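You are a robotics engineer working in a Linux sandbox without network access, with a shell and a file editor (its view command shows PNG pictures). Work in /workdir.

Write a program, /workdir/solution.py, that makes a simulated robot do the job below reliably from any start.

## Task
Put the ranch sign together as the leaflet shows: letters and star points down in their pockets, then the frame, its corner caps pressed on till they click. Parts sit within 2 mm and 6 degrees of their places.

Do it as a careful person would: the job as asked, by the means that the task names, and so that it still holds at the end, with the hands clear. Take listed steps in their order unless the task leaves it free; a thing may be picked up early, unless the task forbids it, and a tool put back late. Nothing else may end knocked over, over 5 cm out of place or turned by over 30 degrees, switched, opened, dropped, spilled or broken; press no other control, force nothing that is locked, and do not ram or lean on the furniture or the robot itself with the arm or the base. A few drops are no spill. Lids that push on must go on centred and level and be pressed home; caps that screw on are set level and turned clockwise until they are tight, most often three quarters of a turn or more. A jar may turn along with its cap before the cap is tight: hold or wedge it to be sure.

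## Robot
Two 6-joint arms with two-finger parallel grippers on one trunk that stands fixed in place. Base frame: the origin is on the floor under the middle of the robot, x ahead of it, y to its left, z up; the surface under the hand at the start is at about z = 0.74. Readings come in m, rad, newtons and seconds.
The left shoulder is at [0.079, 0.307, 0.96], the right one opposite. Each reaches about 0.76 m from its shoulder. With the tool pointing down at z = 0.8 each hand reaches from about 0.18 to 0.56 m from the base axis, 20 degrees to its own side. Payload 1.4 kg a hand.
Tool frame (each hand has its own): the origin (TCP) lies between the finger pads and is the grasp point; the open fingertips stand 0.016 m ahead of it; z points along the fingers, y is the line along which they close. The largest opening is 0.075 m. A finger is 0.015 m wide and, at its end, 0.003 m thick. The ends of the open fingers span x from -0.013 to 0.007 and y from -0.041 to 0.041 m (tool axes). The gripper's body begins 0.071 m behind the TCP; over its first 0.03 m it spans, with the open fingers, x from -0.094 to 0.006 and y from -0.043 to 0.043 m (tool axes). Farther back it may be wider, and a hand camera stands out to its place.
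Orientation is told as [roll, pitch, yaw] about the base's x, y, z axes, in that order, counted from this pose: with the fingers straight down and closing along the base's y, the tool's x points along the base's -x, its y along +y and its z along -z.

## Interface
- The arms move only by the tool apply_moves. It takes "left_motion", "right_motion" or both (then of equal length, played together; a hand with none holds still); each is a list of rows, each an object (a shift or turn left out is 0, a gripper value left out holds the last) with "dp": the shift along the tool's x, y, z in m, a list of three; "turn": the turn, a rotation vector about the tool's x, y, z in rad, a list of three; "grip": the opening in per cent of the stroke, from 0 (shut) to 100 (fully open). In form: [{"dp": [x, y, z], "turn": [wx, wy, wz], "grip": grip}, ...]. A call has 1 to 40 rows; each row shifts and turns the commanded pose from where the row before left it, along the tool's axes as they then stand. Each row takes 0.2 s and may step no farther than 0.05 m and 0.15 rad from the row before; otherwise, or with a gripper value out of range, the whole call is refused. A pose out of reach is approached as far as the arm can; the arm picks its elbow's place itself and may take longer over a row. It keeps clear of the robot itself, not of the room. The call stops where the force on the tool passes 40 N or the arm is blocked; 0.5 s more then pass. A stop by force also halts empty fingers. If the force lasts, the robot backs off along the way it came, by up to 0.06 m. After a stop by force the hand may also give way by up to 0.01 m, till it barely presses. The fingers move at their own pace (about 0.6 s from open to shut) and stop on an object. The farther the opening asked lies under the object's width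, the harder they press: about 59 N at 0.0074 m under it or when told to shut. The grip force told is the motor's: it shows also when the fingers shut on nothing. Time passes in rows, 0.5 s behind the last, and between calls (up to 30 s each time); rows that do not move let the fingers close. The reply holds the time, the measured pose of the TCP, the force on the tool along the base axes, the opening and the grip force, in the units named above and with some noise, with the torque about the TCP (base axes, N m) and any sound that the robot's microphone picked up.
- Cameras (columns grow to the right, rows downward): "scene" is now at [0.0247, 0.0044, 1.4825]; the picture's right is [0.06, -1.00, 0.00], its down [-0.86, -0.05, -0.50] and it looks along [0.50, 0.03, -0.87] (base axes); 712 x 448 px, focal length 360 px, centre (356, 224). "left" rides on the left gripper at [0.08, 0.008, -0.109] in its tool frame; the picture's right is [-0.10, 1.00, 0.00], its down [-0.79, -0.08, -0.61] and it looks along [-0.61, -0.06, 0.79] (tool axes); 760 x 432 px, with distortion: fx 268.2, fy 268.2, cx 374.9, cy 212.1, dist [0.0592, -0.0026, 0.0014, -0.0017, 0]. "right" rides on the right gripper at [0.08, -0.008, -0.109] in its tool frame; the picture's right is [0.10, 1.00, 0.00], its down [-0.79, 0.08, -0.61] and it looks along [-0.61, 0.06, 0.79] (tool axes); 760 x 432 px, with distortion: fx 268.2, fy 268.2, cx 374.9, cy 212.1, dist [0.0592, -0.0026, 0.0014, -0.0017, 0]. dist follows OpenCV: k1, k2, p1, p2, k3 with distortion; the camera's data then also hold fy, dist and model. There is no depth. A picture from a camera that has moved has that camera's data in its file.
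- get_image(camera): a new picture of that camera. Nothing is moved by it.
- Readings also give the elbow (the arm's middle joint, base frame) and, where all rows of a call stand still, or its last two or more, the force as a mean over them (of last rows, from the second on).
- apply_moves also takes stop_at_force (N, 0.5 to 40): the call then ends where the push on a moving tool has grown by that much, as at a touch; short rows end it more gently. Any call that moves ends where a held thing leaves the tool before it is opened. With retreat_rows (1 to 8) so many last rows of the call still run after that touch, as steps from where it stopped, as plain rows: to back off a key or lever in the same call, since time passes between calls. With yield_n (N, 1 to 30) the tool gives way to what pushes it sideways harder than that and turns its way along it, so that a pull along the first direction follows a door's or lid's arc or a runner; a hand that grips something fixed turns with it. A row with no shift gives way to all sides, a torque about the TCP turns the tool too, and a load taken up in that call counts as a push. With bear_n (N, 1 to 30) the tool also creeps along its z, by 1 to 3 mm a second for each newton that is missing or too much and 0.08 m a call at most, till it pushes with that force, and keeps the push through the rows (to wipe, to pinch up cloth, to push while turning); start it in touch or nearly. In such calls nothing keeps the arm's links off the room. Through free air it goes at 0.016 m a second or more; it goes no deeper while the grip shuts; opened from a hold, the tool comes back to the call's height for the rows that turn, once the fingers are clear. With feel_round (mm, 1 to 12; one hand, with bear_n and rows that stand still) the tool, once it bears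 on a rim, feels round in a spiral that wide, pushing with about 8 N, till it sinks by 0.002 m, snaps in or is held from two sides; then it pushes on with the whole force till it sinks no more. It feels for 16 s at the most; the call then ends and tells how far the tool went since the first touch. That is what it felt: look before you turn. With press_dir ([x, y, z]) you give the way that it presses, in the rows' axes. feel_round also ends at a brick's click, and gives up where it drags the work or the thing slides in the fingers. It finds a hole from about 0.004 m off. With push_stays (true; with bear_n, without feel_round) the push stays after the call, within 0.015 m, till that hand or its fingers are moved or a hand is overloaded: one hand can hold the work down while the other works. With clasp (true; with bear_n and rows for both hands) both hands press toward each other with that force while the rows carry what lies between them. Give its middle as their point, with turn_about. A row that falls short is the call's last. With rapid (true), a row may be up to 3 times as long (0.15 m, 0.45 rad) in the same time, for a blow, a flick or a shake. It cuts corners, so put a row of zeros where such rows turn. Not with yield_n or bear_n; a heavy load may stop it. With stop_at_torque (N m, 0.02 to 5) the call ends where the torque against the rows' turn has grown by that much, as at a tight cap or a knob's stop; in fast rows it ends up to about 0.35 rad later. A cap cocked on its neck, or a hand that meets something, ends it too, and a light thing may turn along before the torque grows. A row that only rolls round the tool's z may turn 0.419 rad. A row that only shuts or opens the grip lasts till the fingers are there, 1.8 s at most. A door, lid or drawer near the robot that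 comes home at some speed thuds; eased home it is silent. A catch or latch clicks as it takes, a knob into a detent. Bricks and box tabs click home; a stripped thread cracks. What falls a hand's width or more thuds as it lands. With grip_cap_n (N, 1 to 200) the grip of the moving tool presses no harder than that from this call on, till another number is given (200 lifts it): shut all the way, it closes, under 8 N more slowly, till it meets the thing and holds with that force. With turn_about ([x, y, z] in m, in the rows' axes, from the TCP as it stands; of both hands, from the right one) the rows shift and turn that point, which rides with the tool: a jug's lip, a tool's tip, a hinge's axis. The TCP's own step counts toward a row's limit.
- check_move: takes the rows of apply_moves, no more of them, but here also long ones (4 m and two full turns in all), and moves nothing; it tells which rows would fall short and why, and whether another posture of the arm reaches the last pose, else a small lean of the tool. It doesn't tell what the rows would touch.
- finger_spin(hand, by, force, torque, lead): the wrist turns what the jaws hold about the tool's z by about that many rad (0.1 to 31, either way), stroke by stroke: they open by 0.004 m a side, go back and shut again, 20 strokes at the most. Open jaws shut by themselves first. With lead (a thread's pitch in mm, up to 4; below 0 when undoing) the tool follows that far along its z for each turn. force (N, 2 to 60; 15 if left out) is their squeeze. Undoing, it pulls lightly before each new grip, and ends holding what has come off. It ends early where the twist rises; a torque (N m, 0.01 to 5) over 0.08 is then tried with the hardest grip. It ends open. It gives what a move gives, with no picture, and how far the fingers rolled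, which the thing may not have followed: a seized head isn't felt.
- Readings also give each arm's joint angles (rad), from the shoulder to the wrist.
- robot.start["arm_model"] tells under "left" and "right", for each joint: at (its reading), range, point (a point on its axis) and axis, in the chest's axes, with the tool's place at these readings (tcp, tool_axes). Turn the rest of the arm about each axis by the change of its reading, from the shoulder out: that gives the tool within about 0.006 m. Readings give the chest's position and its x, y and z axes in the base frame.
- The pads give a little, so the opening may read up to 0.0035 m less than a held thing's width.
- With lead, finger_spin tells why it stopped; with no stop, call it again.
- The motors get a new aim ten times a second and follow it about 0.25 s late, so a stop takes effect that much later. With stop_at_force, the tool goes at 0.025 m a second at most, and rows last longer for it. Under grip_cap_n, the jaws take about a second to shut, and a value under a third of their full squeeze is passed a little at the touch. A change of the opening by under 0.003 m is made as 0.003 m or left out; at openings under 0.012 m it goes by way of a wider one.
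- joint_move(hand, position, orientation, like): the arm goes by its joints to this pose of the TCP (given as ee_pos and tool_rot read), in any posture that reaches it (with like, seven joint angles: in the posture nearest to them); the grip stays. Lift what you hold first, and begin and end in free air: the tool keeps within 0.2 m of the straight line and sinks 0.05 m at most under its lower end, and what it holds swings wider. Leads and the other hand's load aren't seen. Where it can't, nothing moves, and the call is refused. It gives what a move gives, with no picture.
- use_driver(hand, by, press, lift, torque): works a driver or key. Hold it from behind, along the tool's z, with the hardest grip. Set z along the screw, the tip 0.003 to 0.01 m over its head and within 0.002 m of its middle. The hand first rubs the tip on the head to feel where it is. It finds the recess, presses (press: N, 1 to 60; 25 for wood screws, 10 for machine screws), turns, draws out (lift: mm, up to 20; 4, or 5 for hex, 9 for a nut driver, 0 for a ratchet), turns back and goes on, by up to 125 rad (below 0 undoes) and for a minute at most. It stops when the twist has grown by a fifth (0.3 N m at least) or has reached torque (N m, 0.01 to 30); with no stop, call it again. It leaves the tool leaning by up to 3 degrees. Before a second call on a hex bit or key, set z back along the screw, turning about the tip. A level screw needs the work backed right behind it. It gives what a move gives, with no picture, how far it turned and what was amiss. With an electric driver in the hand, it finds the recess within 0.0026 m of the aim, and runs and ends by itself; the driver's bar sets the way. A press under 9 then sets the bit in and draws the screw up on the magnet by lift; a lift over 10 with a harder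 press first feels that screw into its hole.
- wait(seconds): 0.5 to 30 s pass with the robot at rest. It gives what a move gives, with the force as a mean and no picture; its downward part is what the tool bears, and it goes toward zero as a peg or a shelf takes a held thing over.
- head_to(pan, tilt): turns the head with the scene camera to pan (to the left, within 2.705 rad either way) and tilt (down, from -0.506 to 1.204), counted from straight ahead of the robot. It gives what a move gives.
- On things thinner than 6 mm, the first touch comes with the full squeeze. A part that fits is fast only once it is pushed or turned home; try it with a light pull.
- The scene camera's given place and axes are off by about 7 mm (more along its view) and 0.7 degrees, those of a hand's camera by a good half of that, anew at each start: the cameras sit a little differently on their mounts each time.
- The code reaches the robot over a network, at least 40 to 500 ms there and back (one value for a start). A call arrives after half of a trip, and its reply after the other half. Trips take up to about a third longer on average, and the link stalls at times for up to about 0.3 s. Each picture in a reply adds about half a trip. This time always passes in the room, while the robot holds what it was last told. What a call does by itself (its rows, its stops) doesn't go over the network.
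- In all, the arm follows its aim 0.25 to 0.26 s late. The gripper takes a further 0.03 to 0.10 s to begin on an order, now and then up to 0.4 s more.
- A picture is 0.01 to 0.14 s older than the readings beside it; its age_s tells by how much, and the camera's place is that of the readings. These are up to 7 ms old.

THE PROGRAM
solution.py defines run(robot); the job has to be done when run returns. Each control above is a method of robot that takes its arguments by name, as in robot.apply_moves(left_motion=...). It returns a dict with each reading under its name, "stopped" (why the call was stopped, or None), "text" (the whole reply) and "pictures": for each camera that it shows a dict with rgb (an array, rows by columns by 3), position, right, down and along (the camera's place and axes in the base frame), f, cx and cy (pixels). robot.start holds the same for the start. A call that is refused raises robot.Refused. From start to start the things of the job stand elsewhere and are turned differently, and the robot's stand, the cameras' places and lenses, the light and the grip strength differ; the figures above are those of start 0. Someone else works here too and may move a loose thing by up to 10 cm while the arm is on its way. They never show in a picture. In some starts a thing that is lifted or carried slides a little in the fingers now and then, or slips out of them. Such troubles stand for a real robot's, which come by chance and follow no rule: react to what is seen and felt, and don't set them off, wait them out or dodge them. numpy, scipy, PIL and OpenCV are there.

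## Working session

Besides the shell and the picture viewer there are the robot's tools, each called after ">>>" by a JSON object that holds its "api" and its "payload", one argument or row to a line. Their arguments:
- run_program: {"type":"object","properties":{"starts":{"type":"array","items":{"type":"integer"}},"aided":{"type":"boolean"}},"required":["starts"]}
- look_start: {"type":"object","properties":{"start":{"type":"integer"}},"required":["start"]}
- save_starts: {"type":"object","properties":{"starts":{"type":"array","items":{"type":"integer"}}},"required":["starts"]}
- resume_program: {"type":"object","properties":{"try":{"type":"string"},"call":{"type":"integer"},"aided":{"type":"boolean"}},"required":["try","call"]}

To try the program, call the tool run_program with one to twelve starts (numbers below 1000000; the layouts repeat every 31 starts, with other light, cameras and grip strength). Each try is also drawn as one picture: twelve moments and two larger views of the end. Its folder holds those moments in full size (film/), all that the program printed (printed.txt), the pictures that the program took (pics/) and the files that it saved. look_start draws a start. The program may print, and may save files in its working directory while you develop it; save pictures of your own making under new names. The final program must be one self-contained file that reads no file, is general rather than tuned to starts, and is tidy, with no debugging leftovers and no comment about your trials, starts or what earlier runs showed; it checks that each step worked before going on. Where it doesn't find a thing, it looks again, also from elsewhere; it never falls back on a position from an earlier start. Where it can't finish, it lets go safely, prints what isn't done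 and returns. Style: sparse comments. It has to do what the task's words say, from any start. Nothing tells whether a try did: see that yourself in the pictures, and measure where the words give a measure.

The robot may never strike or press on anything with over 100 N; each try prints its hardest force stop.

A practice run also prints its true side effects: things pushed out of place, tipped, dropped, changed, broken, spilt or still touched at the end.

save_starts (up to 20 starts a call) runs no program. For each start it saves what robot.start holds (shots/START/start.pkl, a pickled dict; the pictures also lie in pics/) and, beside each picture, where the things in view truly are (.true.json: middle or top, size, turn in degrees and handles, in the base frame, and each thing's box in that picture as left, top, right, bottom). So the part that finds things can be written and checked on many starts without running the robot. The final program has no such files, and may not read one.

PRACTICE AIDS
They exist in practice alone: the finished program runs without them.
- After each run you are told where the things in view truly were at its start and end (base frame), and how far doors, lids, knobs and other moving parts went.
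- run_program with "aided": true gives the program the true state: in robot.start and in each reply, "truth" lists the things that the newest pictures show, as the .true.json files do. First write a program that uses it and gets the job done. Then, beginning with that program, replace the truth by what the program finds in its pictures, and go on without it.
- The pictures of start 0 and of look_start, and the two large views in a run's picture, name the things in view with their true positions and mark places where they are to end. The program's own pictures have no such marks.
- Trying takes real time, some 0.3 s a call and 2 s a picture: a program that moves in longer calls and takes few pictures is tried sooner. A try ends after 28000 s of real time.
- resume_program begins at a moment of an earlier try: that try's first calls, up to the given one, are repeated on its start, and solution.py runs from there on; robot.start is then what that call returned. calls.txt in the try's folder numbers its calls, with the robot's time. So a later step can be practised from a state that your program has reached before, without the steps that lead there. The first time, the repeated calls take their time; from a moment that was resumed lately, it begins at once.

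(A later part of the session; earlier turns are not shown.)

>>> {"api": "run_program", "payload": {
  "starts": [100,99,112,93,104,119,122,98],
  "aided": true
}}

```text
start 100: the program ran to its end; ended at 352 s after 142 calls; force stops 0; side effects: none; picture: runs/029_start100/film.png
truly, at the start (base frame, m): wooden r letter middle [0.413, -0.292, 0.749], turned 48.0 degrees; wooden a letter middle [0.439, -0.409, 0.749], turned 34.0 degrees; wooden n letter middle [0.361, -0.05, 0.749], turned -119.0 degrees; wooden c letter middle [0.357, 0.044, 0.749], turned -167.0 degrees; wooden h letter middle [0.688, -0.403, 0.749], turned 134.0 degrees; star point middle [0.765, -0.179, 0.751], turned -49.0 degrees; star point middle [0.617, -0.119, 0.751], turned -107.0 degrees; star point middle [0.558, -0.291, 0.751], turned -22.0 degrees; star point middle [0.482, -0.139, 0.751], turned -11.0 degrees; star point middle [0.421, -0.18, 0.751], turned -130.0 degrees; short frame rail middle [0.595, 0.332, 0.748], turned -4.0 degrees; long frame rail middle [0.582, 0.448, 0.748], turned -3.0 degrees; short frame rail middle [0.488, 0.4, 0.748], turned 1.0 degrees; long frame rail middle [0.675, 0.596, 0.748], turned -40.0 degrees; corner cap middle [0.627, -0.354, 0.748], turned -20.0 degrees; corner cap middle [0.641, -0.205, 0.748], turned 15.0 degrees
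truly, at the end (base frame, m): wooden r letter middle [0.413, -0.292, 0.749], turned 48.0 degrees; wooden a letter middle [0.439, -0.409, 0.749], turned 34.0 degrees; wooden n letter middle [0.361, -0.05, 0.749], turned -119.0 degrees; wooden c letter middle [0.357, 0.044, 0.749], turned -167.0 degrees; wooden h letter middle [0.688, -0.403, 0.749], turned 134.0 degrees; star point middle [0.765, -0.179, 0.751], turned -49.0 degrees; star point middle [0.617, -0.119, 0.751], turned -107.0 degrees; star point middle [0.558, -0.291, 0.751], turned -22.0 degrees; star point middle [0.482, -0.139, 0.751], turned -11.0 degrees; star point middle [0.421, -0.18, 0.751], turned -130.0 degrees; short frame rail middle [0.536, 0.249, 0.766], turned 0.0 degrees; long frame rail middle [0.432, 0.1, 0.766], turned -90.0 degrees; short frame rail middle [0.535, -0.05, 0.766], turned 0.0 degrees; long frame rail middle [0.638, 0.092, 0.783], turned -91.0 degrees; corner cap middle [0.627, -0.354, 0.748], turned -20.0 degrees; corner cap middle [0.641, -0.205, 0.748], turned 15.0 degrees

start 99: the program ran to its end; ended at 259 s after 128 calls; force stops 0; side effects: none; picture: runs/029_start99/film.png
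truly, at the start (base frame, m): wooden r letter middle [0.764, -0.339, 0.749], turned 171.0 degrees; wooden a letter middle [0.696, -0.471, 0.749], turned -40.0 degrees; wooden n letter middle [0.357, -0.235, 0.749], turned 37.0 degrees; wooden c letter middle [0.317, -0.12, 0.749], turned 143.0 degrees; wooden h letter middle [0.563, -0.22, 0.749], turned 25.0 degrees; star point middle [0.439, -0.376, 0.751], turned 103.0 degrees; star point middle [0.572, -0.33, 0.751], turned 101.0 degrees; star point middle [0.579, -0.418, 0.751], turned -141.0 degrees; star point middle [0.296, -0.388, 0.751], turned -116.0 degrees; star point middle [0.401, -0.445, 0.751], turned 4.0 degrees; short frame rail middle [0.396, 0.239, 0.748], turned -174.0 degrees; long frame rail middle [0.474, 0.346, 0.748], turned 3.0 degrees; short frame rail middle [0.47, 0.293, 0.748], turned 1.0 degrees; long frame rail middle [0.531, 0.45, 0.748], turned -165.0 degrees; corner cap middle [0.642, -0.106, 0.748], turned -143.0 degrees; corner cap middle [0.696, -0.212, 0.748], turned -67.0 degrees
truly, at the end (base frame, m): wooden r letter middle [0.764, -0.339, 0.749], turned 171.0 degrees; wooden a letter middle [0.696, -0.471, 0.749], turned -40.0 degrees; wooden n letter middle [0.357, -0.235, 0.749], turned 37.0 degrees; wooden c letter middle [0.317, -0.12, 0.749], turned 143.0 degrees; wooden h letter middle [0.563, -0.22, 0.749], turned 25.0 degrees; star point middle [0.439, -0.376, 0.751], turned 103.0 degrees; star point middle [0.572, -0.33, 0.751], turned 101.0 degrees; star point middle [0.579, -0.418, 0.751], turned -141.0 degrees; star point middle [0.296, -0.388, 0.751], turned -116.0 degrees; star point middle [0.401, -0.445, 0.751], turned 4.0 degrees; short frame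 rail middle [0.486, 0.149, 0.766], turned -180.0 degrees; long frame rail middle [0.383, 0.0, 0.766], turned -90.0 degrees; short frame rail middle [0.486, -0.149, 0.766], turned -180.0 degrees; long frame rail middle [0.589, 0.0, 0.766], turned 90.0 degrees; corner cap middle [0.642, -0.106, 0.748], turned -143.0 degrees; corner cap middle [0.696, -0.212, 0.748], turned -67.0 degrees

start 112: the program ran to its end; ended at 318 s after 130 calls; force stops 0; side effects: none; picture: runs/029_start112/film.png
truly, at the start (base frame, m): wooden r letter middle [0.59, -0.415, 0.749], turned 103.0 degrees; wooden a letter middle [0.32, 0.049, 0.749], turned -20.0 degrees; wooden n letter middle [0.702, -0.354, 0.749], turned -173.0 degrees; wooden c letter middle [0.36, -0.239, 0.749], turned 168.0 degrees; wooden h letter middle [0.363, -0.323, 0.749], turned 145.0 degrees; star point middle [0.367, -0.422, 0.751], turned 29.0 degrees; star point middle [0.468, -0.246, 0.751], turned 94.0 degrees; star point middle [0.487, -0.526, 0.751], turned -82.0 degrees; star point middle [0.784, -0.192, 0.751], turned 7.0 degrees; star point middle [0.664, -0.483, 0.751], turned -84.0 degrees; short frame rail middle [0.422, 0.257, 0.748], turned -12.0 degrees; long frame rail middle [0.527, 0.361, 0.748], turned 0.0 degrees; short frame rail middle [0.6, 0.48, 0.748], turned -175.0 degrees; long frame rail middle [0.451, 0.409, 0.748], turned -1.0 degrees; corner cap middle [0.551, -0.234, 0.748], turned -173.0 degrees; corner cap middle [0.744, -0.286, 0.748], turned 175.0 degrees
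truly, at the end (base frame, m): wooden r letter middle [0.59, -0.415, 0.749], turned 103.0 degrees; wooden a letter middle [0.32, 0.049, 0.749], turned -20.0 degrees; wooden n letter middle [0.702, -0.354, 0.749], turned -173.0 degrees; wooden c letter middle [0.36, -0.239, 0.749], turned 168.0 degrees; wooden h letter middle [0.363, -0.323, 0.749], turned 145.0 degrees; star point middle [0.367, -0.422, 0.751], turned 29.0 degrees; star point middle [0.468, -0.246, 0.751], turned 94.0 degrees; star point middle [0.487, -0.526, 0.751], turned -82.0 degrees; star point middle [0.784, -0.192, 0.751], turned 7.0 degrees; star point middle [0.664, -0.483, 0.751], turned -84.0 degrees; short frame rail middle [0.486, 0.149, 0.766], turned 0.0 degrees; long frame rail middle [0.383, 0.0, 0.766], turned -90.0 degrees; short frame rail middle [0.486, -0.149, 0.766], turned 0.0 degrees; long frame rail middle [0.589, 0.0, 0.766], turned -90.0 degrees; corner cap middle [0.551, -0.234, 0.748], turned -173.0 degrees; corner cap middle [0.744, -0.286, 0.748], turned 175.0 degrees

start 93: the program ran to its end; ended at 221 s after 107 calls; force stops 0; side effects: none; picture: runs/029_start93/film.png
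truly, at the start (base frame, m): wooden r letter middle [0.388, -0.305, 0.749], turned -28.0 degrees; wooden a letter middle [0.414, -0.158, 0.749], turned 118.0 degrees; wooden n letter middle [0.496, -0.222, 0.749], turned 176.0 degrees; wooden c letter middle [0.298, 0.012, 0.749], turned -97.0 degrees; wooden h letter middle [0.301, -0.388, 0.749], turned 150.0 degrees; star point middle [0.457, -0.311, 0.751], turned -25.0 degrees; star point middle [0.548, -0.117, 0.751], turned -91.0 degrees; star point middle [0.667, -0.356, 0.751], turned 26.0 degrees; star point middle [0.335, -0.142, 0.751], turned -59.0 degrees; star point middle [0.688, -0.119, 0.751], turned 162.0 degrees; short frame rail middle [0.525, 0.33, 0.748], turned 180.0 degrees; long frame rail middle [0.531, 0.471, 0.748], turned 7.0 degrees; short frame rail middle [0.501, 0.373, 0.748], turned 1.0 degrees; long frame rail middle [0.551, 0.616, 0.748], turned -162.0 degrees; corner cap middle [0.672, 0.037, 0.748], turned 157.0 degrees; corner cap middle [0.309, -0.229, 0.748], turned -137.0 degrees
truly, at the end (base frame, m): wooden r letter middle [0.388, -0.305, 0.749], turned -28.0 degrees; wooden a letter middle [0.414, -0.158, 0.749], turned 118.0 degrees; wooden n letter middle [0.496, -0.222, 0.749], turned 176.0 degrees; wooden c letter middle [0.298, 0.012, 0.749], turned -97.0 degrees; wooden h letter middle [0.301, -0.388, 0.749], turned 150.0 degrees; star point middle [0.457, -0.311, 0.751], turned -25.0 degrees; star point middle [0.548, -0.117, 0.751], turned -91.0 degrees; star point middle [0.667, -0.356, 0.751], turned 26.0 degrees; star point middle [0.335, -0.142, 0.751], turned -59.0 degrees; star point middle [0.688, -0.119, 0.751], turned 162.0 degrees; short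 frame rail middle [0.486, 0.249, 0.766], turned -180.0 degrees; long frame rail middle [0.382, 0.1, 0.766], turned -90.0 degrees; short frame rail middle [0.486, -0.05, 0.766], turned 0.0 degrees; long frame rail middle [0.589, 0.099, 0.766], turned 90.0 degrees; corner cap middle [0.672, 0.037, 0.748], turned 157.0 degrees; corner cap middle [0.493, -0.39, 0.748], turned 66.0 degrees

start 104: the program ran to its end; ended at 267 s after 107 calls; force stops 0; side effects: none; picture: runs/029_start104/film.png
truly, at the start (base frame, m): wooden r letter middle [0.546, -0.386, 0.749], turned -33.0 degrees; wooden a letter middle [0.588, -0.223, 0.749], turned 168.0 degrees; wooden n letter middle [0.473, -0.147, 0.749], turned -78.0 degrees; wooden c letter middle [0.307, 0.016, 0.749], turned -134.0 degrees; wooden h letter middle [0.423, -0.311, 0.749], turned -6.0 degrees; star point middle [0.311, -0.151, 0.751], turned 157.0 degrees; star point middle [0.419, -0.38, 0.751], turned 144.0 degrees; star point middle [0.789, -0.166, 0.751], turned 101.0 degrees; star point middle [0.345, -0.261, 0.751], turned 131.0 degrees; star point middle [0.631, -0.294, 0.751], turned -135.0 degrees; short frame rail middle [0.5, 0.322, 0.748], turned -7.0 degrees; long frame rail middle [0.563, 0.598, 0.748], turned -11.0 degrees; short frame rail middle [0.55, 0.411, 0.748], turned -176.0 degrees; long frame rail middle [0.601, 0.5, 0.748], turned -3.0 degrees; corner cap middle [0.359, -0.142, 0.748], turned 74.0 degrees; corner cap middle [0.564, -0.143, 0.748], turned 17.0 degrees
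truly, at the end (base frame, m): wooden r letter middle [0.546, -0.386, 0.749], turned -33.0 degrees; wooden a letter middle [0.588, -0.223, 0.749], turned 168.0 degrees; wooden n letter middle [0.473, -0.147, 0.749], turned -78.0 degrees; wooden c letter middle [0.307, 0.016, 0.749], turned -134.0 degrees; wooden h letter middle [0.423, -0.311, 0.749], turned -6.0 degrees; star point middle [0.311, -0.151, 0.751], turned 157.0 degrees; star point middle [0.419, -0.38, 0.751], turned 144.0 degrees; star point middle [0.789, -0.166, 0.751], turned 101.0 degrees; star point middle [0.345, -0.261, 0.751], turned 131.0 degrees; star point middle [0.631, -0.294, 0.751], turned -135.0 degrees; short frame rail middle [0.486, 0.249, 0.766], turned 0.0 degrees; long frame rail middle [0.589, 0.099, 0.766], turned -90.0 degrees; short frame rail middle [0.486, -0.05, 0.766], turned -180.0 degrees; long frame rail middle [0.383, 0.1, 0.766], turned -90.0 degrees; corner cap middle [0.359, -0.142, 0.748], turned 74.0 degrees; corner cap middle [0.564, -0.143, 0.748], turned 17.0 degrees

start 119: the program ran to its end; ended at 246 s after 108 calls; force stops 0; side effects: none; picture: runs/029_start119/film.png
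truly, at the start (base frame, m): wooden r letter middle [0.432, -0.242, 0.749], turned 78.0 degrees; wooden a letter middle [0.565, -0.239, 0.749], turned -103.0 degrees; wooden n letter middle [0.559, -0.363, 0.749], turned 28.0 degrees; wooden c letter middle [0.318, 0.014, 0.749], turned -167.0 degrees; wooden h letter middle [0.349, -0.244, 0.749], turned -167.0 degrees; star point middle [0.752, -0.36, 0.751], turned 71.0 degrees; star point middle [0.312, -0.102, 0.751], turned -73.0 degrees; star point middle [0.464, -0.319, 0.751], turned 153.0 degrees; star point middle [0.325, -0.165, 0.751], turned 7.0 degrees; star point middle [0.366, -0.36, 0.751], turned -45.0 degrees; short frame rail middle [0.317, 0.216, 0.748], turned -90.0 degrees; long frame rail middle [0.486, 0.585, 0.748], turned -7.0 degrees; short frame rail middle [0.425, 0.403, 0.748], turned 176.0 degrees; long frame rail middle [0.49, 0.516, 0.748], turned 4.0 degrees; corner cap middle [0.702, -0.2, 0.748], turned 145.0 degrees; corner cap middle [0.522, -0.137, 0.748], turned -1.0 degrees
truly, at the end (base frame, m): wooden r letter middle [0.432, -0.242, 0.749], turned 78.0 degrees; wooden a letter middle [0.565, -0.239, 0.749], turned -103.0 degrees; wooden n letter middle [0.559, -0.363, 0.749], turned 28.0 degrees; wooden c letter middle [0.318, 0.014, 0.749], turned -167.0 degrees; wooden h letter middle [0.349, -0.244, 0.749], turned -167.0 degrees; star point middle [0.752, -0.36, 0.751], turned 71.0 degrees; star point middle [0.312, -0.102, 0.751], turned -73.0 degrees; star point middle [0.464, -0.319, 0.751], turned 153.0 degrees; star point middle [0.325, -0.165, 0.751], turned 7.0 degrees; star point middle [0.366, -0.36, 0.751], turned -45.0 degrees; short frame rail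 middle [0.486, 0.249, 0.766], turned 0.0 degrees; long frame rail middle [0.589, 0.099, 0.766], turned -90.0 degrees; short frame rail middle [0.486, -0.049, 0.766], turned 180.0 degrees; long frame rail middle [0.383, 0.1, 0.766], turned -90.0 degrees; corner cap middle [0.702, -0.2, 0.748], turned 145.0 degrees; corner cap middle [0.522, -0.137, 0.748], turned -1.0 degrees

start 122: the program ran to its end; ended at 240 s after 104 calls; force stops 0; side effects: none; picture: runs/029_start122/film.png
truly, at the start (base frame, m): wooden r letter middle [0.739, -0.162, 0.749], turned -149.0 degrees; wooden a letter middle [0.314, -0.033, 0.749], turned -43.0 degrees; wooden n letter middle [0.368, -0.24, 0.749], turned 76.0 degrees; wooden c letter middle [0.365, -0.15, 0.749], turned 132.0 degrees; wooden h letter middle [0.34, -0.303, 0.749], turned -89.0 degrees; star point middle [0.54, -0.348, 0.751], turned -77.0 degrees; star point middle [0.633, -0.285, 0.751], turned 132.0 degrees; star point middle [0.581, -0.415, 0.751], turned 114.0 degrees; star point middle [0.503, -0.216, 0.751], turned 95.0 degrees; star point middle [0.287, -0.162, 0.751], turned -143.0 degrees; short frame rail middle [0.453, 0.328, 0.748], turned -10.0 degrees; long frame rail middle [0.545, 0.445, 0.748], turned 4.0 degrees; short frame rail middle [0.47, 0.393, 0.748], turned 1.0 degrees; long frame rail middle [0.49, 0.597, 0.748], turned -144.0 degrees; corner cap middle [0.399, -0.294, 0.748], turned 9.0 degrees; corner cap middle [0.497, -0.148, 0.748], turned 171.0 degrees
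truly, at the end (base frame, m): wooden r letter middle [0.739, -0.162, 0.749], turned -149.0 degrees; wooden a letter middle [0.314, -0.033, 0.749], turned -43.0 degrees; wooden n letter middle [0.368, -0.24, 0.749], turned 76.0 degrees; wooden c letter middle [0.365, -0.15, 0.749], turned 132.0 degrees; wooden h letter middle [0.34, -0.303, 0.749], turned -89.0 degrees; star point middle [0.54, -0.348, 0.751], turned -77.0 degrees; star point middle [0.633, -0.285, 0.751], turned 132.0 degrees; star point middle [0.581, -0.415, 0.751], turned 114.0 degrees; star point middle [0.503, -0.216, 0.751], turned 95.0 degrees; star point middle [0.287, -0.162, 0.751], turned -143.0 degrees; short frame rail middle [0.486, 0.249, 0.766], turned 0.0 degrees; long frame rail middle [0.382, 0.1, 0.766], turned -90.0 degrees; short frame rail middle [0.486, -0.05, 0.766], turned 0.0 degrees; long frame rail middle [0.589, 0.1, 0.766], turned 90.0 degrees; corner cap middle [0.399, -0.294, 0.748], turned 9.0 degrees; corner cap middle [0.497, -0.148, 0.748], turned 171.0 degrees

start 98: the program ran to its end; ended at 264 s after 129 calls; force stops 0; side effects: none; picture: runs/029_start98/film.png
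truly, at the start (base frame, m): wooden r letter middle [0.386, -0.212, 0.749], turned -158.0 degrees; wooden a letter middle [0.476, -0.068, 0.749], turned -81.0 degrees; wooden n letter middle [0.35, -0.11, 0.749], turned -165.0 degrees; wooden c letter middle [0.306, -0.027, 0.749], turned 82.0 degrees; wooden h letter middle [0.383, -0.343, 0.749], turned -90.0 degrees; star point middle [0.447, -0.188, 0.751], turned -20.0 degrees; star point middle [0.526, -0.2, 0.751], turned 61.0 degrees; star point middle [0.485, -0.395, 0.751], turned -66.0 degrees; star point middle [0.306, -0.265, 0.751], turned 103.0 degrees; star point middle [0.552, -0.082, 0.751], turned 154.0 degrees; short frame rail middle [0.409, 0.371, 0.748], turned 168.0 degrees; long frame rail middle [0.59, 0.517, 0.748], turned 2.0 degrees; short frame rail middle [0.496, 0.464, 0.748], turned 1.0 degrees; long frame rail middle [0.642, 0.625, 0.748], turned -2.0 degrees; corner cap middle [0.602, -0.195, 0.748], turned 109.0 degrees; corner cap middle [0.784, -0.182, 0.748], turned 14.0 degrees
truly, at the end (base frame, m): wooden r letter middle [0.386, -0.212, 0.749], turned -158.0 degrees; wooden a letter middle [0.476, -0.068, 0.749], turned -81.0 degrees; wooden n letter middle [0.35, -0.11, 0.749], turned -165.0 degrees; wooden c letter middle [0.306, -0.027, 0.749], turned 82.0 degrees; wooden h letter middle [0.383, -0.343, 0.749], turned -90.0 degrees; star point middle [0.447, -0.188, 0.751], turned -20.0 degrees; star point middle [0.526, -0.2, 0.751], turned 61.0 degrees; star point middle [0.485, -0.395, 0.751], turned -66.0 degrees; star point middle [0.306, -0.265, 0.751], turned 103.0 degrees; star point middle [0.552, -0.082, 0.751], turned 154.0 degrees; short frame rail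 middle [0.486, 0.299, 0.766], turned 180.0 degrees; long frame rail middle [0.383, 0.149, 0.766], turned -90.0 degrees; short frame rail middle [0.486, 0.001, 0.766], turned 0.0 degrees; long frame rail middle [0.589, 0.15, 0.766], turned -90.0 degrees; corner cap middle [0.602, -0.195, 0.748], turned 109.0 degrees; corner cap middle [0.784, -0.182, 0.748], turned 14.0 degrees
```

```bash
cd /workdir; ls runs | tail -20; wc -l src/*.py; cat runs/029_start100/out.txt | tail -150
```

```text
026_start36
026_start39
026_start40
026_start41
026_start45
027_start46
027_start47
027_start51
027_start52
027_start53
027_start54
028_start53
029_start100
029_start104
029_start112
029_start119
029_start122
029_start93
029_start98
029_start99
    98 src/a_geom.py
    72 src/b_mesh.py
   142 src/c_parts.py
   226 src/d_view.py
   325 src/e_arm.py
   254 src/f_bench.py
   225 src/g_survey.py
   387 src/h_plan.py
   455 src/i_job.py
  2184 total
look [0.53 0.103] 18 2 True []
5 short rail left lean 0 to 1 #6 b0.87/1066 d6.8 #8 b0.91/1306 d3.3 #10 b0.89/881 d1.3 #12 b0.92/1096 d1.7 calibrated left 4
#14 b0.89/765 d2.2 p0.97/397 [ 6.8 1.1 -1.2] #16 p0.86/327 [ 0.1 -0.4 -0.2] miss [ 0.9 1. -2. ] w-0.2 w-0.7 
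  try 0 #21 b0.87/1127 d1.3 h0.68|0.69 [-1.7 0. 0.1 0. -0.1 0.5] (-5.4 0.7 -1.2) S(2.4 1.5 -1.6) (1.8 0.9 -13.4) (0.3 1.1 -10.2) (1.6 -0.5 -23.2) end [ 1.6 -0.7 0.8 -0. 0.3 -0.1] HOME
#30 b0.75/1170 d1.0 s0.89/339 rise -0.4   LEFT True TRUTH z0.766 tilt 0
68 short rail left lean 20 to 0 #32 b0.89/884 d1.5 p0.03/12 [0. 0. 0.] p0.05/16 [0. 0. 0.] 
TROUBLE the part isn't where it was
look [0.53 0.103] 18 2 True [('short rail', 0.65, True)]
78 EXAMINE short rail [0.417 0.324] #37 b0.92/1190 d0.9 r [(0.89, 0)] is 0 TRUTH z0.748 tilt 0
84 short rail left lean 28 to 0 #39 b0.91/1011 d1.0 p0.88/360 [-1. 0.3 -0. ] #41 p0.62/269 [0.1 0.1 0. ] miss [0.4 1.2 0.1] w-0.3 w-0.9 
  try 0 #46 b0.75/919 d1.5 h0.51|0.49 [-1.3 0.2 -0.1 -0.4 -1.2 0.4] (-5.7 4.5 -0.8) (-4.6 -1.0 -0.8) S(4.0 2.8 -8.5) (1.8 0.6 -15.7) (2.4 1.2 -10.8) (1.0 -1.8 -21.9) end [ 1. -1.6 2.1 -0.2 0.2 0.1] HOME
#56 b0.78/1067 d2.8 s0.92/348 rise 0.3   LEFT True TRUTH z0.766 tilt 0
#58 b0.79/1341 d1.7 s0.87/509 rise 3.8 inspected short rail 0 1
#60 b0.79/1019 d1.5 s0.60/223 rise 0.7 inspected short rail 1 1
#62 b0.72/598 d1.8 s0.57/474 rise -0.1 inspected short rail 1 1
#64 b0.77/991 d1.9 s0.56/179 rise 1.0 inspected short rail 1 1
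#66 b0.62/526 d3.0 s0.56/484 rise -0.2 inspected short rail 1 1
look [0.53 0.103] 18 2 True []
160 long rail left lean 0 to 1 #71 b0.78/731 d2.0 p0.96/316 [-0.6 -0.4 -0.3] #73 p0.80/231 [ 0.1 0.2 -0.1] miss [-2.3 -0.8 -3.6] miss [ 0.3 -0.8 0.7] w-0.2 w-0.7 
  try 0 #79 b0.72/1096 d0.7 h0.71 [-1.6 -0.1 0.4 -0.2 -0.5 -0.2] (-5.2 -1.4 -0.6) S(2.6 0.1 -1.4) (1.5 0.1 -10.5) (0.6 1.0 -8.3) (-1.4 1.2 -15.1) end [-1.6 2.2 -1.4 -0. 1.1 0.4] HOME
#88 b0.77/1298 d1.9 s0.84/268 rise -1.3   LEFT True TRUTH z0.766 tilt 0
209 DRAG long rail left 47 [0.672 0.596] [ 0. -11. 16.] #91 b0.00/0 p0.57/447 [-9.8 -3.6 -0.1] #93 p0.40/239 [ 0. 0.5 -0. ] over [-0.393 0.779 9.541] on [ 1.078 0.294 -1.33 ] #95 off [-30.157 -37.122 1.892]
#97 look [0.53 0.103] 18 2 True [('long rail', 0.79, True)]
243 EXAMINE long rail [0.642 0.564] #103 b0.00/0 r [(0.63, 0)] lean 0.63 1 is 0 TRUTH z0.748 tilt 0
249 long rail left lean 28 SKEW 17 to 0 (resync [ 3.8 -5.2 7. 0.8 0. -0.5] )
#106 b0.75/840 d2.2 p0.96/723 [-1.2 0.5 0.6] #108 p0.82/478 [-0.1 -0.5 0.1] miss [ 0.7 -0.2 0.8] w1.7 w-0.8 
  try 7 #113 b0.79/1331 d2.2 h0.30|0.36 [ 3.4 -0. -3. 0.7 -0.4 -0.2] (-7.3 -1.3 -3.8) (-3.1 -0.8 -2.9) S(3.2 -0.8 -5.5) (1.8 0.9 -4.2) (-4.7 0.7 -3.5) S(3.4 -0.0 -6.6) (2.2 2.1 -4.4) (-2.7 -2.9 -5.6) S(2.1 -3.2 -7.9) (2.3 -2.5 -6.1) (1.3 2.8 2.2) (-1.3 2.4 2.0) end [-1.4 5. 16.6 12.9 0.9 0.2] HOME
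#129 b0.65/1164 d2.4 s0.55/213 rise 20.7 #131 b0.55/630 d2.8 s0.54/338 rise 1.4 inspected long rail 1 1
#133 b0.23/254 d0.0 s0.48/476 rise 0.5 inspected long rail 1 1
  LEFT True TRUTH z0.783 tilt 0
#135 b0.69/1304 d0.9 s0.65/617 rise 0.1 inspected long rail 1 1
#137 b0.65/1195 d2.3 s0.55/500 rise -1.7 inspected long rail 1 1
#139 b0.69/682 d1.9 s0.56/347 rise 0.7 inspected long rail 1 1
#141 b0.30/347 d0.0 s0.48/473 rise 1.0 inspected long rail 1 1

real 380 cpu 24 clock 351.2
```

```bash
cd /workdir; cat src/i_job.py
```

```text
# ---------------------------------------------------------------- the job

STAGES = (LETTER_KINDS, [STAR], [SHORT], [LONG], [CAP])
PARKS = {"left": tool((0.28, 0.49, 1.08), 0.72, 0.7), "right": tool((0.33, -0.39, 1.08), -0.32, 0.7)}
HEAD_TURNS = ((0.0, 0.95), (0.25, 1.0), (-0.25, 0.9))
STILL = (0, 0, 0)
RUBS = ((0, 0), (4, 0), (-4, 0), (0, 0), (0, 4), (0, -4), (0, 0), (4, 0), (-4, 0), (0, 0))
SWEEP = ((4, 0, 0), (5, 12, -0.12), (10, -12, -0.35), (5, 0, -0.45))
MISHAPS = (Trouble, ValueError, IndexError, cv2.error)


class Job:
    def __init__(self, robot):
        self.link = Link(robot)
        self.arms = [Arm(self.link, side) for side in PARKS]
        self.bench, self.busy, self.last, self.stale = None, None, None, True
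        self.ready, self.sour, self.setbacks, self.lost = set(), Counter(), [], []

    def move_to(self, arm, T, opening=None):
        arm.travel(T, self.bench.blocks(arm.held), opening)

    def park(self):
        if self.busy:
            self.move_to(self.busy, PARKS[self.busy.side])
        self.busy = None

    def look(self):
        """Finds the loose parts anew with the head's camera. Those that have moved are doubted."""
        self.park()
        hands = [apply(arm.at, HAND_POINTS + HAND_OPENS * arm.width) for arm in self.arms]
        first, before = self.bench is None, []
        if not first:
            before = self.bench.loose()
            self.bench.parts = [p for p in self.bench.parts if p.place is not None or p.sure]
        for pan, tilt in HEAD_TURNS:
            self.link.call("head_to", pan=pan, tilt=tilt)
            survey = Survey(self.link.picture("scene"), self.bench, hands)
            if survey.camera is not None:
                break
        else:
            raise Trouble("the board isn't in sight")
        bench, found = survey.bench, survey.loose_parts()
        for part in found:
            part.doubted = not first and not any(alike(part, p) for p in before if not p.doubted)
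        bench.parts += found
        self.lost += [p for p in before if not any(alike(p, other) for other in bench.parts)]
        bench.others = survey.obstacles(bench.parts)
        self.bench, self.stale = bench, False
        note('look', bench.board[:2, 3], len(bench.parts), len(bench.others), bool(bench.leaflet), [(p.kind.name, round(float(p.score), 2), p.doubted) for p in found if p.score < 0.7 or p.doubted])  #DEV

    def search(self, kinds):
        """Looks with the hands' cameras for parts that the head's doesn't show: where they were, then all over."""
        for part in self.lost[::-1]:
            if part.kind.whole in self.bench.lacking(kinds):
                self.lost.remove(part)
                self.bench.parts.append(part)
                return self.examine(part)
        for arm in sorted(self.arms, key=lambda arm: arm is not self.busy):
            self.use(arm)
            for far, heading, lean in ((0.34, -0.5, 0), (0.38, 0.15, 0), (0.5, -0.2, 0.4)):
                spot = arm.body.shoulder + rz(heading * arm.sign) @ (far, 0, -0.03)
                self.move_to(arm, tool(spot, heading * arm.sign, lean), 0)
                sight = Sight(self.bench, arm)
                sight.board(1)
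                hand = apply(arm.at, np.vstack([shape.V for shape in sight.hand]))
                found = Survey(sight.view, self.bench, [hand], arm.body.camera(), kinds).loose_parts()
                note('search', [(p.kind.name, round(float(p.score), 2), p.T[:2, 3]) for p in found])  #DEV
                for part in found:
                    part.doubted = True
                self.bench.parts += found
                if found:
                    return
        self.bench.ruled_out, self.stale = [], True

    def examine(self, part):
        """Sees from close by how a doubted part lies, or rules it out."""
        used, guess = [], Part(part.kind, part.T)
        note('%.0f' % self.link.now['clock'], 'EXAMINE', part.kind.name, part.T[:2, 3], end=' ')  #DEV
        self.setbacks.append(guess)
        for _ in range(2):
            arm, T = viewpoint(self.bench, self.arms, self.busy, part.T[:3, 3], used)
            self.use(arm)
            self.move_to(arm, T, STROKE)
            sight = Sight(self.bench, arm)
            sight.board(1)
            if sight.recognise(part):
                note('is', ([part.kind.whole] + TUMBLED).index(part.kind), truth_of(part, part.T))  #DEV
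                part.sure, part.doubted = True, False
                return
            part.kind, part.T, used = guess.kind, guess.T, [T]
        note('RULED OUT', truth_of(part, part.T))  #DEV
        self.bench.parts.remove(part)
        self.bench.ruled_out.append(guess)
        self.stale = True

    def use(self, arm):
        """Lets this arm work; the first time, it looks at the board from several sides to learn where it is."""
        if self.busy is not arm:
            self.park()
        self.busy = arm
        if arm in self.ready:
            return
        way = (self.bench.board[:3, 3] - arm.body.shoulder)[:2]
        far, heading, seen = norm(way), np.arctan2(way[1], way[0]), 0
        for k, (short, most, z, turn, lean) in enumerate(((0.12, 0.42, 0.89, 0, 0), (0.05, 0.47, 0.84, 0.7, 0),
                                                          (0.05, 0.47, 0.84, -0.7, 0), (0, 0.58, 0.83, 0, 0.55))):
            spot = arm.body.shoulder[:2] + way / far * np.clip(far - short, 0.27, most)
            poses = np.array([tool((*spot, z), heading + turn * arm.sign, lean + more) for more in (0, 0.15, 0.3, 0.45)])
            self.move_to(arm, poses[np.argmin(strain(arm, poses, 0.012) + np.arange(4))])
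            sight = Sight(self.bench, arm)
            if k == 0:
                sight.own_hand()
            seen += sight.board(8)
        note('calibrated', arm.side, seen)  #DEV
        if seen < 3:
            raise Trouble("the hand's camera doesn't find the board")
        self.ready.add(arm)

    def find(self, arm, part, T, opening):
        """Goes to the tool pose T and finds the part from there."""
        self.move_to(arm, T, opening)
        sight = Sight(self.bench, arm)
        sight.board(1)
        start = part.T
        for loose in (5, 12):
            turn = bool(part.kind.period) * loose * 0.025 / max(part.kind.radius, 0.025) + 0.01
            arm.body.mark(start, spread(loose, loose, 0, 0, 0, turn))
            if sight.lying(part):
                return
        raise Trouble("the part isn't where it was")

    def lies_as_thought(self, move):
        """Looks at a tumbled part from where it is to be taken, which tells its sides apart best."""
        arm, part, lie = move.arm, move.part, move.part.kind
        self.move_to(arm, shift(z=RISE) @ move.start @ move.grasp.T, STROKE)
        sight = Sight(self.bench, arm)
        sight.board(1)
        if not sight.recognise(part):
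            part.kind = lie
        return part.kind is lie

    def take(self, move):
        arm, part, grasp, hold = move.arm, move.part, move.grasp, move.skew @ move.grasp.T
        part.T = move.start
        gap = room(self.bench.blocks(part), np.array([part.T @ hold]), grasp.width + 0.008)[0]
        spare = np.clip(0.006 + 2 * gap, 0.005, 0.014) + 0.012 * tilt_of(move.skew)
        self.find(arm, part, shift(z=RISE) @ part.T @ hold, grasp.width + spare)
        arm.go(part.T @ hold)
        Sight(self.bench, arm).lying(part)
        if arm.land(part.T @ hold, apply(inv(grasp.T), grasp.pinch)) > 0.005:
            raise Trouble("the fingers don't get down round the part")
        for force in (12, 200):
            arm.grip(0, force)
            note('w%.1f' % ((arm.width - grasp.width) * 1e3), end=' ')  #DEV
            if not -0.004 - 0.003 * (part.kind in TUMBLED) < arm.width - grasp.width < (0.002 if force > 12 else 0.005):
                arm.grip(grasp.width + 0.01)
                raise Trouble("the fingers didn't close on the part")
        note()  #DEV
        arm.held, arm.grasp = part, grasp.squeezed(inv(arm.at) @ part.T)
        arm.taken, self.link.clicked = arm.grasp, False

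    def hover(self, arm, T):
        """Brings the held part to T and measures it and the board from there."""
        T = T @ inv(arm.grasp)
        if norm((arm.at - T)[:2, 3]) < 0.02:
            arm.go(shift(z=T[2, 3] - arm.at[2, 3]) @ arm.at, 0.01)
            arm.go(T)
        else:
            self.move_to(arm, T)
        if arm.width < 0.009:
            raise Trouble("the part has left the fingers")
        sight = Sight(self.bench, arm)
        sight.board()
        if arm.held.kind not in TUMBLED:
            sight.in_hand()

    def let_go(self, arm, T, spare):
        part, arm.held = arm.held, None
        part.T, part.sure = T, True
        arm.grip(arm.width + spare)
        if tilt_of(T) > 0.1:
            self.doubt(part)
            arm.go(shift(*WITHDRAWAL * T[:2, 2]) @ arm.body.hand(arm.goal), 0.004)
        arm.go(shift(z=RISE) @ arm.at, 0.012)

    def set_down(self, arm, T):
        self.hover(arm, shift(z=0.012) @ T)
        down, middle = shift(z=-0.001) @ T @ inv(arm.grasp), arm.grasp[:3, 3]
        arm.work([(4, down, STILL, middle), (3, down, (0, 0, -2.5), middle)])
        note('down', mmdeg(inv(T) @ arm.at @ arm.grasp))  #DEV
        self.let_go(arm, level(arm.at @ arm.grasp, T[2, 3]) if tilt_of(T) < 0.1 else T, 0.009)

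    def doubt(self, part):
        part.sure, part.doubted, self.stale = False, True, True

    def seat(self, arm, goal, entry):
        """Dips one corner into the pocket, slides it home, lays the part level and wiggles it down."""
        back, corner, middle = inv(arm.grasp), apply(arm.grasp, entry.point), arm.grasp[:3, 3]
        axes = goal[:3, :3] @ np.array([-entry.across, -entry.along, (0, 0, -1), np.cross(entry.across, (0, 0, 1))]).T
        home = (0, 0, -POCKET, 0)
        steps = [(5, (1, 1, -1, 1), (0, 0, 0, 0), corner), (2, (1, 1, -1.2, 1), (0, 0, 2.5, 0), corner),
                 (4, (0, 1, -2.5, 1), (3, 0.5, 2.5, 0), corner), (4, (0, 0, -4, 1), (1.5, 3.5, 3, 0), corner),
                 (5, (0, 0, -POCKET, 0.4), (2, 2, 4, 0), corner), (3, home, (0, 0, 5, 0), middle)]
        steps += [(2, (*home, yaw), (a, 0, 6, b), middle)
                  for yaw, a, b in ((2, -2.5, 0), (-2, 0, 2.5), (-2, 2.5, 0), (2, 0, -2.5))]
        steps += [(3, home, (0, 0, 1, 0), middle)]
        arm.work([(rows, goal @ entry.pose(*state) @ back, axes @ force, point) for rows, state, force, point in steps])
        note('end', mmdeg(inv(goal) @ arm.at @ arm.grasp), end=' ')  #DEV
        return (arm.at @ arm.grasp - goal)[2, 3] < (0.002 if arm.held.kind is STAR else 0.0032)

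    def thread(self, arm, goal, entry):
        """Catches the pin with the part's near hole, then any other pin with its far hole, and sinks it."""
        back, mouth, span = inv(arm.grasp), apply(arm.grasp, entry.point), -2 * entry.point[0]
        axes, link, bias = goal[:3, :3] * (entry.way, 1, -1), self.link, np.zeros(3)

        def play(steps, share=0.0):
            """Tells where the hole's mouth has got to, counted from the pin's top as the entry counts."""
            point, aim = apply(arm.grasp, entry.point + (share * span, 0, 0)), shift(*axes @ bias * MM) @ goal
            arm.work([(rows, aim @ entry.pose(*state) @ back, axes @ force, point) for rows, state, force in steps])
            at = (apply(inv(goal) @ arm.at, mouth) - (entry.point[0], 0, entry.top)) * (entry.way, 1, 1) / MM
            note('(%.1f %.1f %.1f)' % tuple(at), end=' ')  #DEV
            return at

        def wiggle(state, side, down, y=0.0):
            return [(1, state, (side * np.cos(a), side * np.sin(a) + y, down)) for a in np.arange(1, 9) * np.pi / 4]

        for y in (0, 2.2, -2.2):
            for again in range(3):
                *spot, touch = play([(3, (-3.5, y, 4, 1), STILL)] * bool(y or again) + [(5, (-3.5, y, -2.5, 1), STILL)])
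                miss = np.subtract(spot, (-3.5, y))
                bias[:2] = np.clip(bias[:2] - 0.6 * miss, -7, 7)
                if -3 < miss[0] < 2.5 and abs(miss[1]) < 2:
                    break
            note('S', end='')  #DEV
            steps, beyond = [(1, (-3.5, y, touch, 1), (0, 0, 1.8))], (5, y, touch - 1.2, 1)
            for push in (1.5, 3.5, 5.5):
                if play(steps + [(6 if steps else 3, beyond, (push, 0, 1.8))])[0] > -1.5:
                    break
                steps = []
            level_off = (1.5, y, min(touch, 0) - 6, 0.4 * bool(span))
            steps = [(4, level_off, (1.5, 0, 2.5)), *wiggle(level_off, 1.5, 2.5), (1, level_off, (0, 0, 1.5))]
            *spot, sunk = play(steps)
            caught = sunk < max(min(touch - 3.2, -3.5), -6)
            if caught or link.clicked:
                break
        if not link.clicked and (not caught or norm(spot) > 6.5):
            play([(3, (0, 0, 3, 0.5), STILL)])
            return link.clicked
        if not span:
            for force in (12, 20, 28):
                if not link.clicked:
                    play([(4, (0, 0, -8.5, 0), (0, 0, force)), (1, (0, 0, -8.5, 0), (0, 0, force))])
            play([(3, (0, 0, -8.5, 0), (0, 0, 1))])
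            if not link.clicked:
                play([(3, (0, 0, -4, 0), STILL)])
            return link.clicked
        play([(rows, (0, 0, -6.5, tilt, aside * MM / span), (0, 0, 1.5)) for rows, aside, tilt in SWEEP], 0.3)
        tilt, outward = SWEEP[-1][2], np.sign(axes[:, 1] @ (goal - self.bench.board)[:3, 3])
        end = (0, 0, -entry.depth, tilt)
        shoves = [(3, (way, 0, -entry.depth, tilt - 0.05 * k), (4 * way, outward, 3)) for k, way in enumerate((1, -1, 1, -1))]
        play([(6, end, (0, 0, 1.5)), *wiggle(end, 3, 2.5, outward), *shoves, (3, (0, 0, -entry.depth, 0), (0, 0, 1))], 0.1)
        note('end', mmdeg(inv(goal) @ arm.at @ arm.grasp), end=' ')  #DEV
        return norm((arm.at @ arm.grasp - goal)[:2, 3]) < 0.0065

    def fit_in(self, move):
        arm, part, goal = move.arm, move.part, move.end
        for k in range(3):
            entry = move.entries[k % len(move.entries)]
            note('  try', ENTRIES[part.kind].index(entry), end=' ')  #DEV
            self.hover(arm, goal @ entry.hover)
            clicked = part.kind is CAP and self.link.clicked
            if clicked or (self.seat if isinstance(entry, Entry) else self.thread)(arm, goal, entry):
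                note('HOME')  #DEV
                part.place = move.place
                self.let_go(arm, goal, 0.005)
                if part.kind is not CAP and not self.shows_home(arm, [part]):
                    self.inspect([part])
                note('  LEFT', part.place is not None, truth_of(part, goal))  #DEV
                return
            note('FAIL')  #DEV
        raise Trouble("the part doesn't go in")

    def shows_home(self, arm, parts):
        """Those of these placed parts that the hand's camera shows flat down in their places."""
        sight = Sight(self.bench, arm)
        arm.body.P[21:27, 21:27] += np.diag(spread(1, 1, 1, 0.3, 0.3, 0.3) ** 2)
        sight.board()
        home = []
        for part in parts:
            rise, part.shown = sight.rise(part)
            if rise < (0.003 if part.kind in RAILS else 0.0023):
                home.append(part)
        return home

    def inspect(self, parts):
        """Looks at each end of these placed parts; what doesn't show home from two sides is loose again."""
        spots = [(p, apply(p.T, (x, 0, 0))) for p in parts
                 for x in ((-0.8 * p.kind.radius, 0.8 * p.kind.radius) if p.kind in RAILS else (0,))]
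        doubted = []
        while spots:
            part, point = spots[0]
            arm, T = viewpoint(self.bench, self.arms, self.busy, point, [T for p, T in doubted if p is part])
            self.use(arm)
            self.move_to(arm, T, STROKE)
            near = [spot for spot in spots if norm(spot[1] - point) < 0.065]
            home = self.shows_home(arm, {p for p, _ in near})
            note('inspected', part.kind.name, len(home), len(near))  #DEV
            spots = [s for s in spots if not (s[0] in home and any(s is n for n in near))]
            if part not in home:
                doubted.append((part, T))
                if sum(p is part for p, _ in doubted) == 2:
                    note('LOOSE', part.kind.name, truth_of(part, part.T))  #DEV
                    part.T, part.place, part.doubted = part.shown, None, True
                    spots = [s for s in spots if s[0] is not part]

    def put_down(self, move):
        """Gets rid of a part that is still in the hand."""
        arm, part = move.arm, move.part
        try:
            if part.kind is CAP and self.link.clicked:
                part.place = move.place
                self.let_go(arm, move.end, 0.005)
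            elif arm.width > move.grasp.width - 0.007:
                planner = Planner(self.bench, self.arms, part, self.sour)
                way = planner.refuge(np.where([hold == (arm, move.grasp) for hold in planner.holds], 0, np.inf))
                self.set_down(arm, way[1] if way else move.start)
        except MISHAPS:
            arm.grip(move.grasp.width + 0.01)
        finally:
            arm.held = None

    def carry(self, move):
        arm, part = move.arm, move.part
        note('%.0f' % self.link.now['clock'], part.kind.name, arm.side, 'lean', round(move.grasp.lean / DEG), *['SKEW', round(tilt_of(move.skew) / DEG)] * bool(tilt_of(move.skew) > .01), 'to', move.place, end=' ')  #DEV
        self.use(arm)
        try:
            if part.kind in TUMBLED and not self.lies_as_thought(move):
                note('OTHER LIE')  #DEV
                return
            self.take(move)
            if move.place is None:
                self.set_down(arm, move.end)
            else:
                self.fit_in(move)
            self.last = part
        except MISHAPS:
            note('\nTROUBLE', *mishap())  #DEV
            self.sour[arm, move.grasp] += 2
            if arm.held:
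                self.put_down(move)
            if part.place is None:
                self.doubt(part)
            self.stale = True

    def draw(self, drag):
        arm, part, tip = drag.arm, drag.part, drag.point
        note('%.0f' % self.link.now['clock'], 'DRAG', part.kind.name, arm.side, round(tilt_of(drag.hand @ pose(DOWN)) / DEG), part.T[:2, 3], drag.touch * 1e3, end=' ')  #DEV
        self.use(arm)
        try:
            self.find(arm, part, shift(z=0.035) @ drag.start, 0)
            arm.go(shift(z=0.01) @ drag.start)
            Sight(self.bench, arm).lying(part)
            note('over', (apply(arm.at, tip) - apply(drag.start, tip)) * 1e3, end=' ')  #DEV
            down = np.array([0, 0, -2.0])
            arm.work([(4, drag.start, STILL, tip), (2, drag.start, down, tip)])
            note('on', (apply(arm.at, tip) - apply(drag.start, tip)) * 1e3, end=' ')  #DEV
            Sight(self.bench, arm)  #DEV
            arm.work([(14, drag.stroke @ drag.start, down - drag.out, tip)])
            note('off', (apply(arm.at, tip) - apply(drag.start, tip)) * 1e3)  #DEV
            Sight(self.bench, arm)  #DEV
            arm.go(shift(*RISE * np.array([0, 0, 1]) + 0.004 * drag.out) @ arm.at, 0.012)
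        finally:
            self.doubt(part)

    def tamp(self, part, arm, press):
        """Rubs a rail that has stuck on its pins down into its place."""
        place, goal = self.bench.pinned(part)
        note('%.0f' % self.link.now['clock'], 'TAMP', arm.side, round(press.lean / DEG), mmdeg(inv(goal) @ part.T), end=' ')  #DEV
        self.use(arm)
        self.move_to(arm, shift(z=0.02) @ part.T @ press.T, 0)
        Sight(self.bench, arm).board(1)
        start, tip, down = part.T @ press.T, apply(inv(press.T), press.pinch), np.array([0, 0, -3.0])
        steps = [(4, shift(z=0.004) @ start, STILL, tip), (3, start, down, tip)]
        for spot in RUBS:
            way = goal[:3, :2] @ spot
            steps.append((4, shift(*way * MM) @ goal @ press.T, down + 0.5 * way, tip))
        arm.work(steps)
        note(truth_of(part, goal))  #DEV
        arm.go(shift(z=RISE) @ arm.at, 0.012)
        part.T, part.place = goal, place
        self.inspect([part])

    def advance(self, kinds):
        """Takes one step with the handiest loose part of these kinds."""
        bench = self.bench
        tried = {p: sum(alike(p, spot) for spot in self.setbacks) for p in bench.loose(kinds)}
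        parts = sorted(tried, key=lambda p: (tried[p] // 3, p is not self.last, p.T[2, 3] < FACE_Z - 0.01,
                                             KINDS.index(p.kind.whole), norm((p.T - bench.board)[:2, 3])))
        for part in parts:
            if part.doubted:
                return self.examine(part)
            press = part.kind is LONG and bench.pinned(part) and tried[part] % 3 and best_press(bench, self.arms, part)
            if press:
                return self.tamp(part, *press)
            move = tried[part] % 5 != 4 and Planner(bench, self.arms, part, self.sour).best()
            if move:
                return self.carry(move)
        for part in parts:
            drag = not bench.pinned(part) and best_drag(bench, self.arms, part)
            if drag:
                return self.draw(drag)
        for part in parts:
            self.doubt(part)
        if not parts:
            self.search(kinds)

    def complete(self, kinds):
        """Works till all parts of these kinds show home."""
        checked, self.stale = False, True
        for _ in range(8 * sum(len(kind.places) for kind in kinds) + 12):
            try:
                if self.stale:
                    self.look()
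                if self.bench.lacking(kinds):
                    checked = False
                    self.advance(kinds)
                elif checked or kinds == [CAP]:
                    return True
                else:
                    self.inspect([p for kind in kinds for p in self.bench.placed(kind).values()])
                    checked = True
            except MISHAPS:
                note('\nTROUBLE!', *mishap())  #DEV
                self.stale = True
        return False

    def run(self):
        for arm in self.arms:
            try:
                arm.jump(PARKS[arm.side])
            except Trouble:
                arm.go(PARKS[arm.side], 0.04)
        done = all(self.complete(kinds) for kinds in dev_stages(STAGES))
        for _ in range(3):
            with suppress(*MISHAPS):
                self.park()
        if not done:
            lacking = Counter(kind.name for kind in (self.bench.lacking(KINDS) if self.bench else KINDS))
            print("Not done. Still to be placed:", ", ".join(f"{name} x{n}" for name, n in lacking.items()) or "none, but unchecked")


def run(robot):
    Job(robot).run()
```

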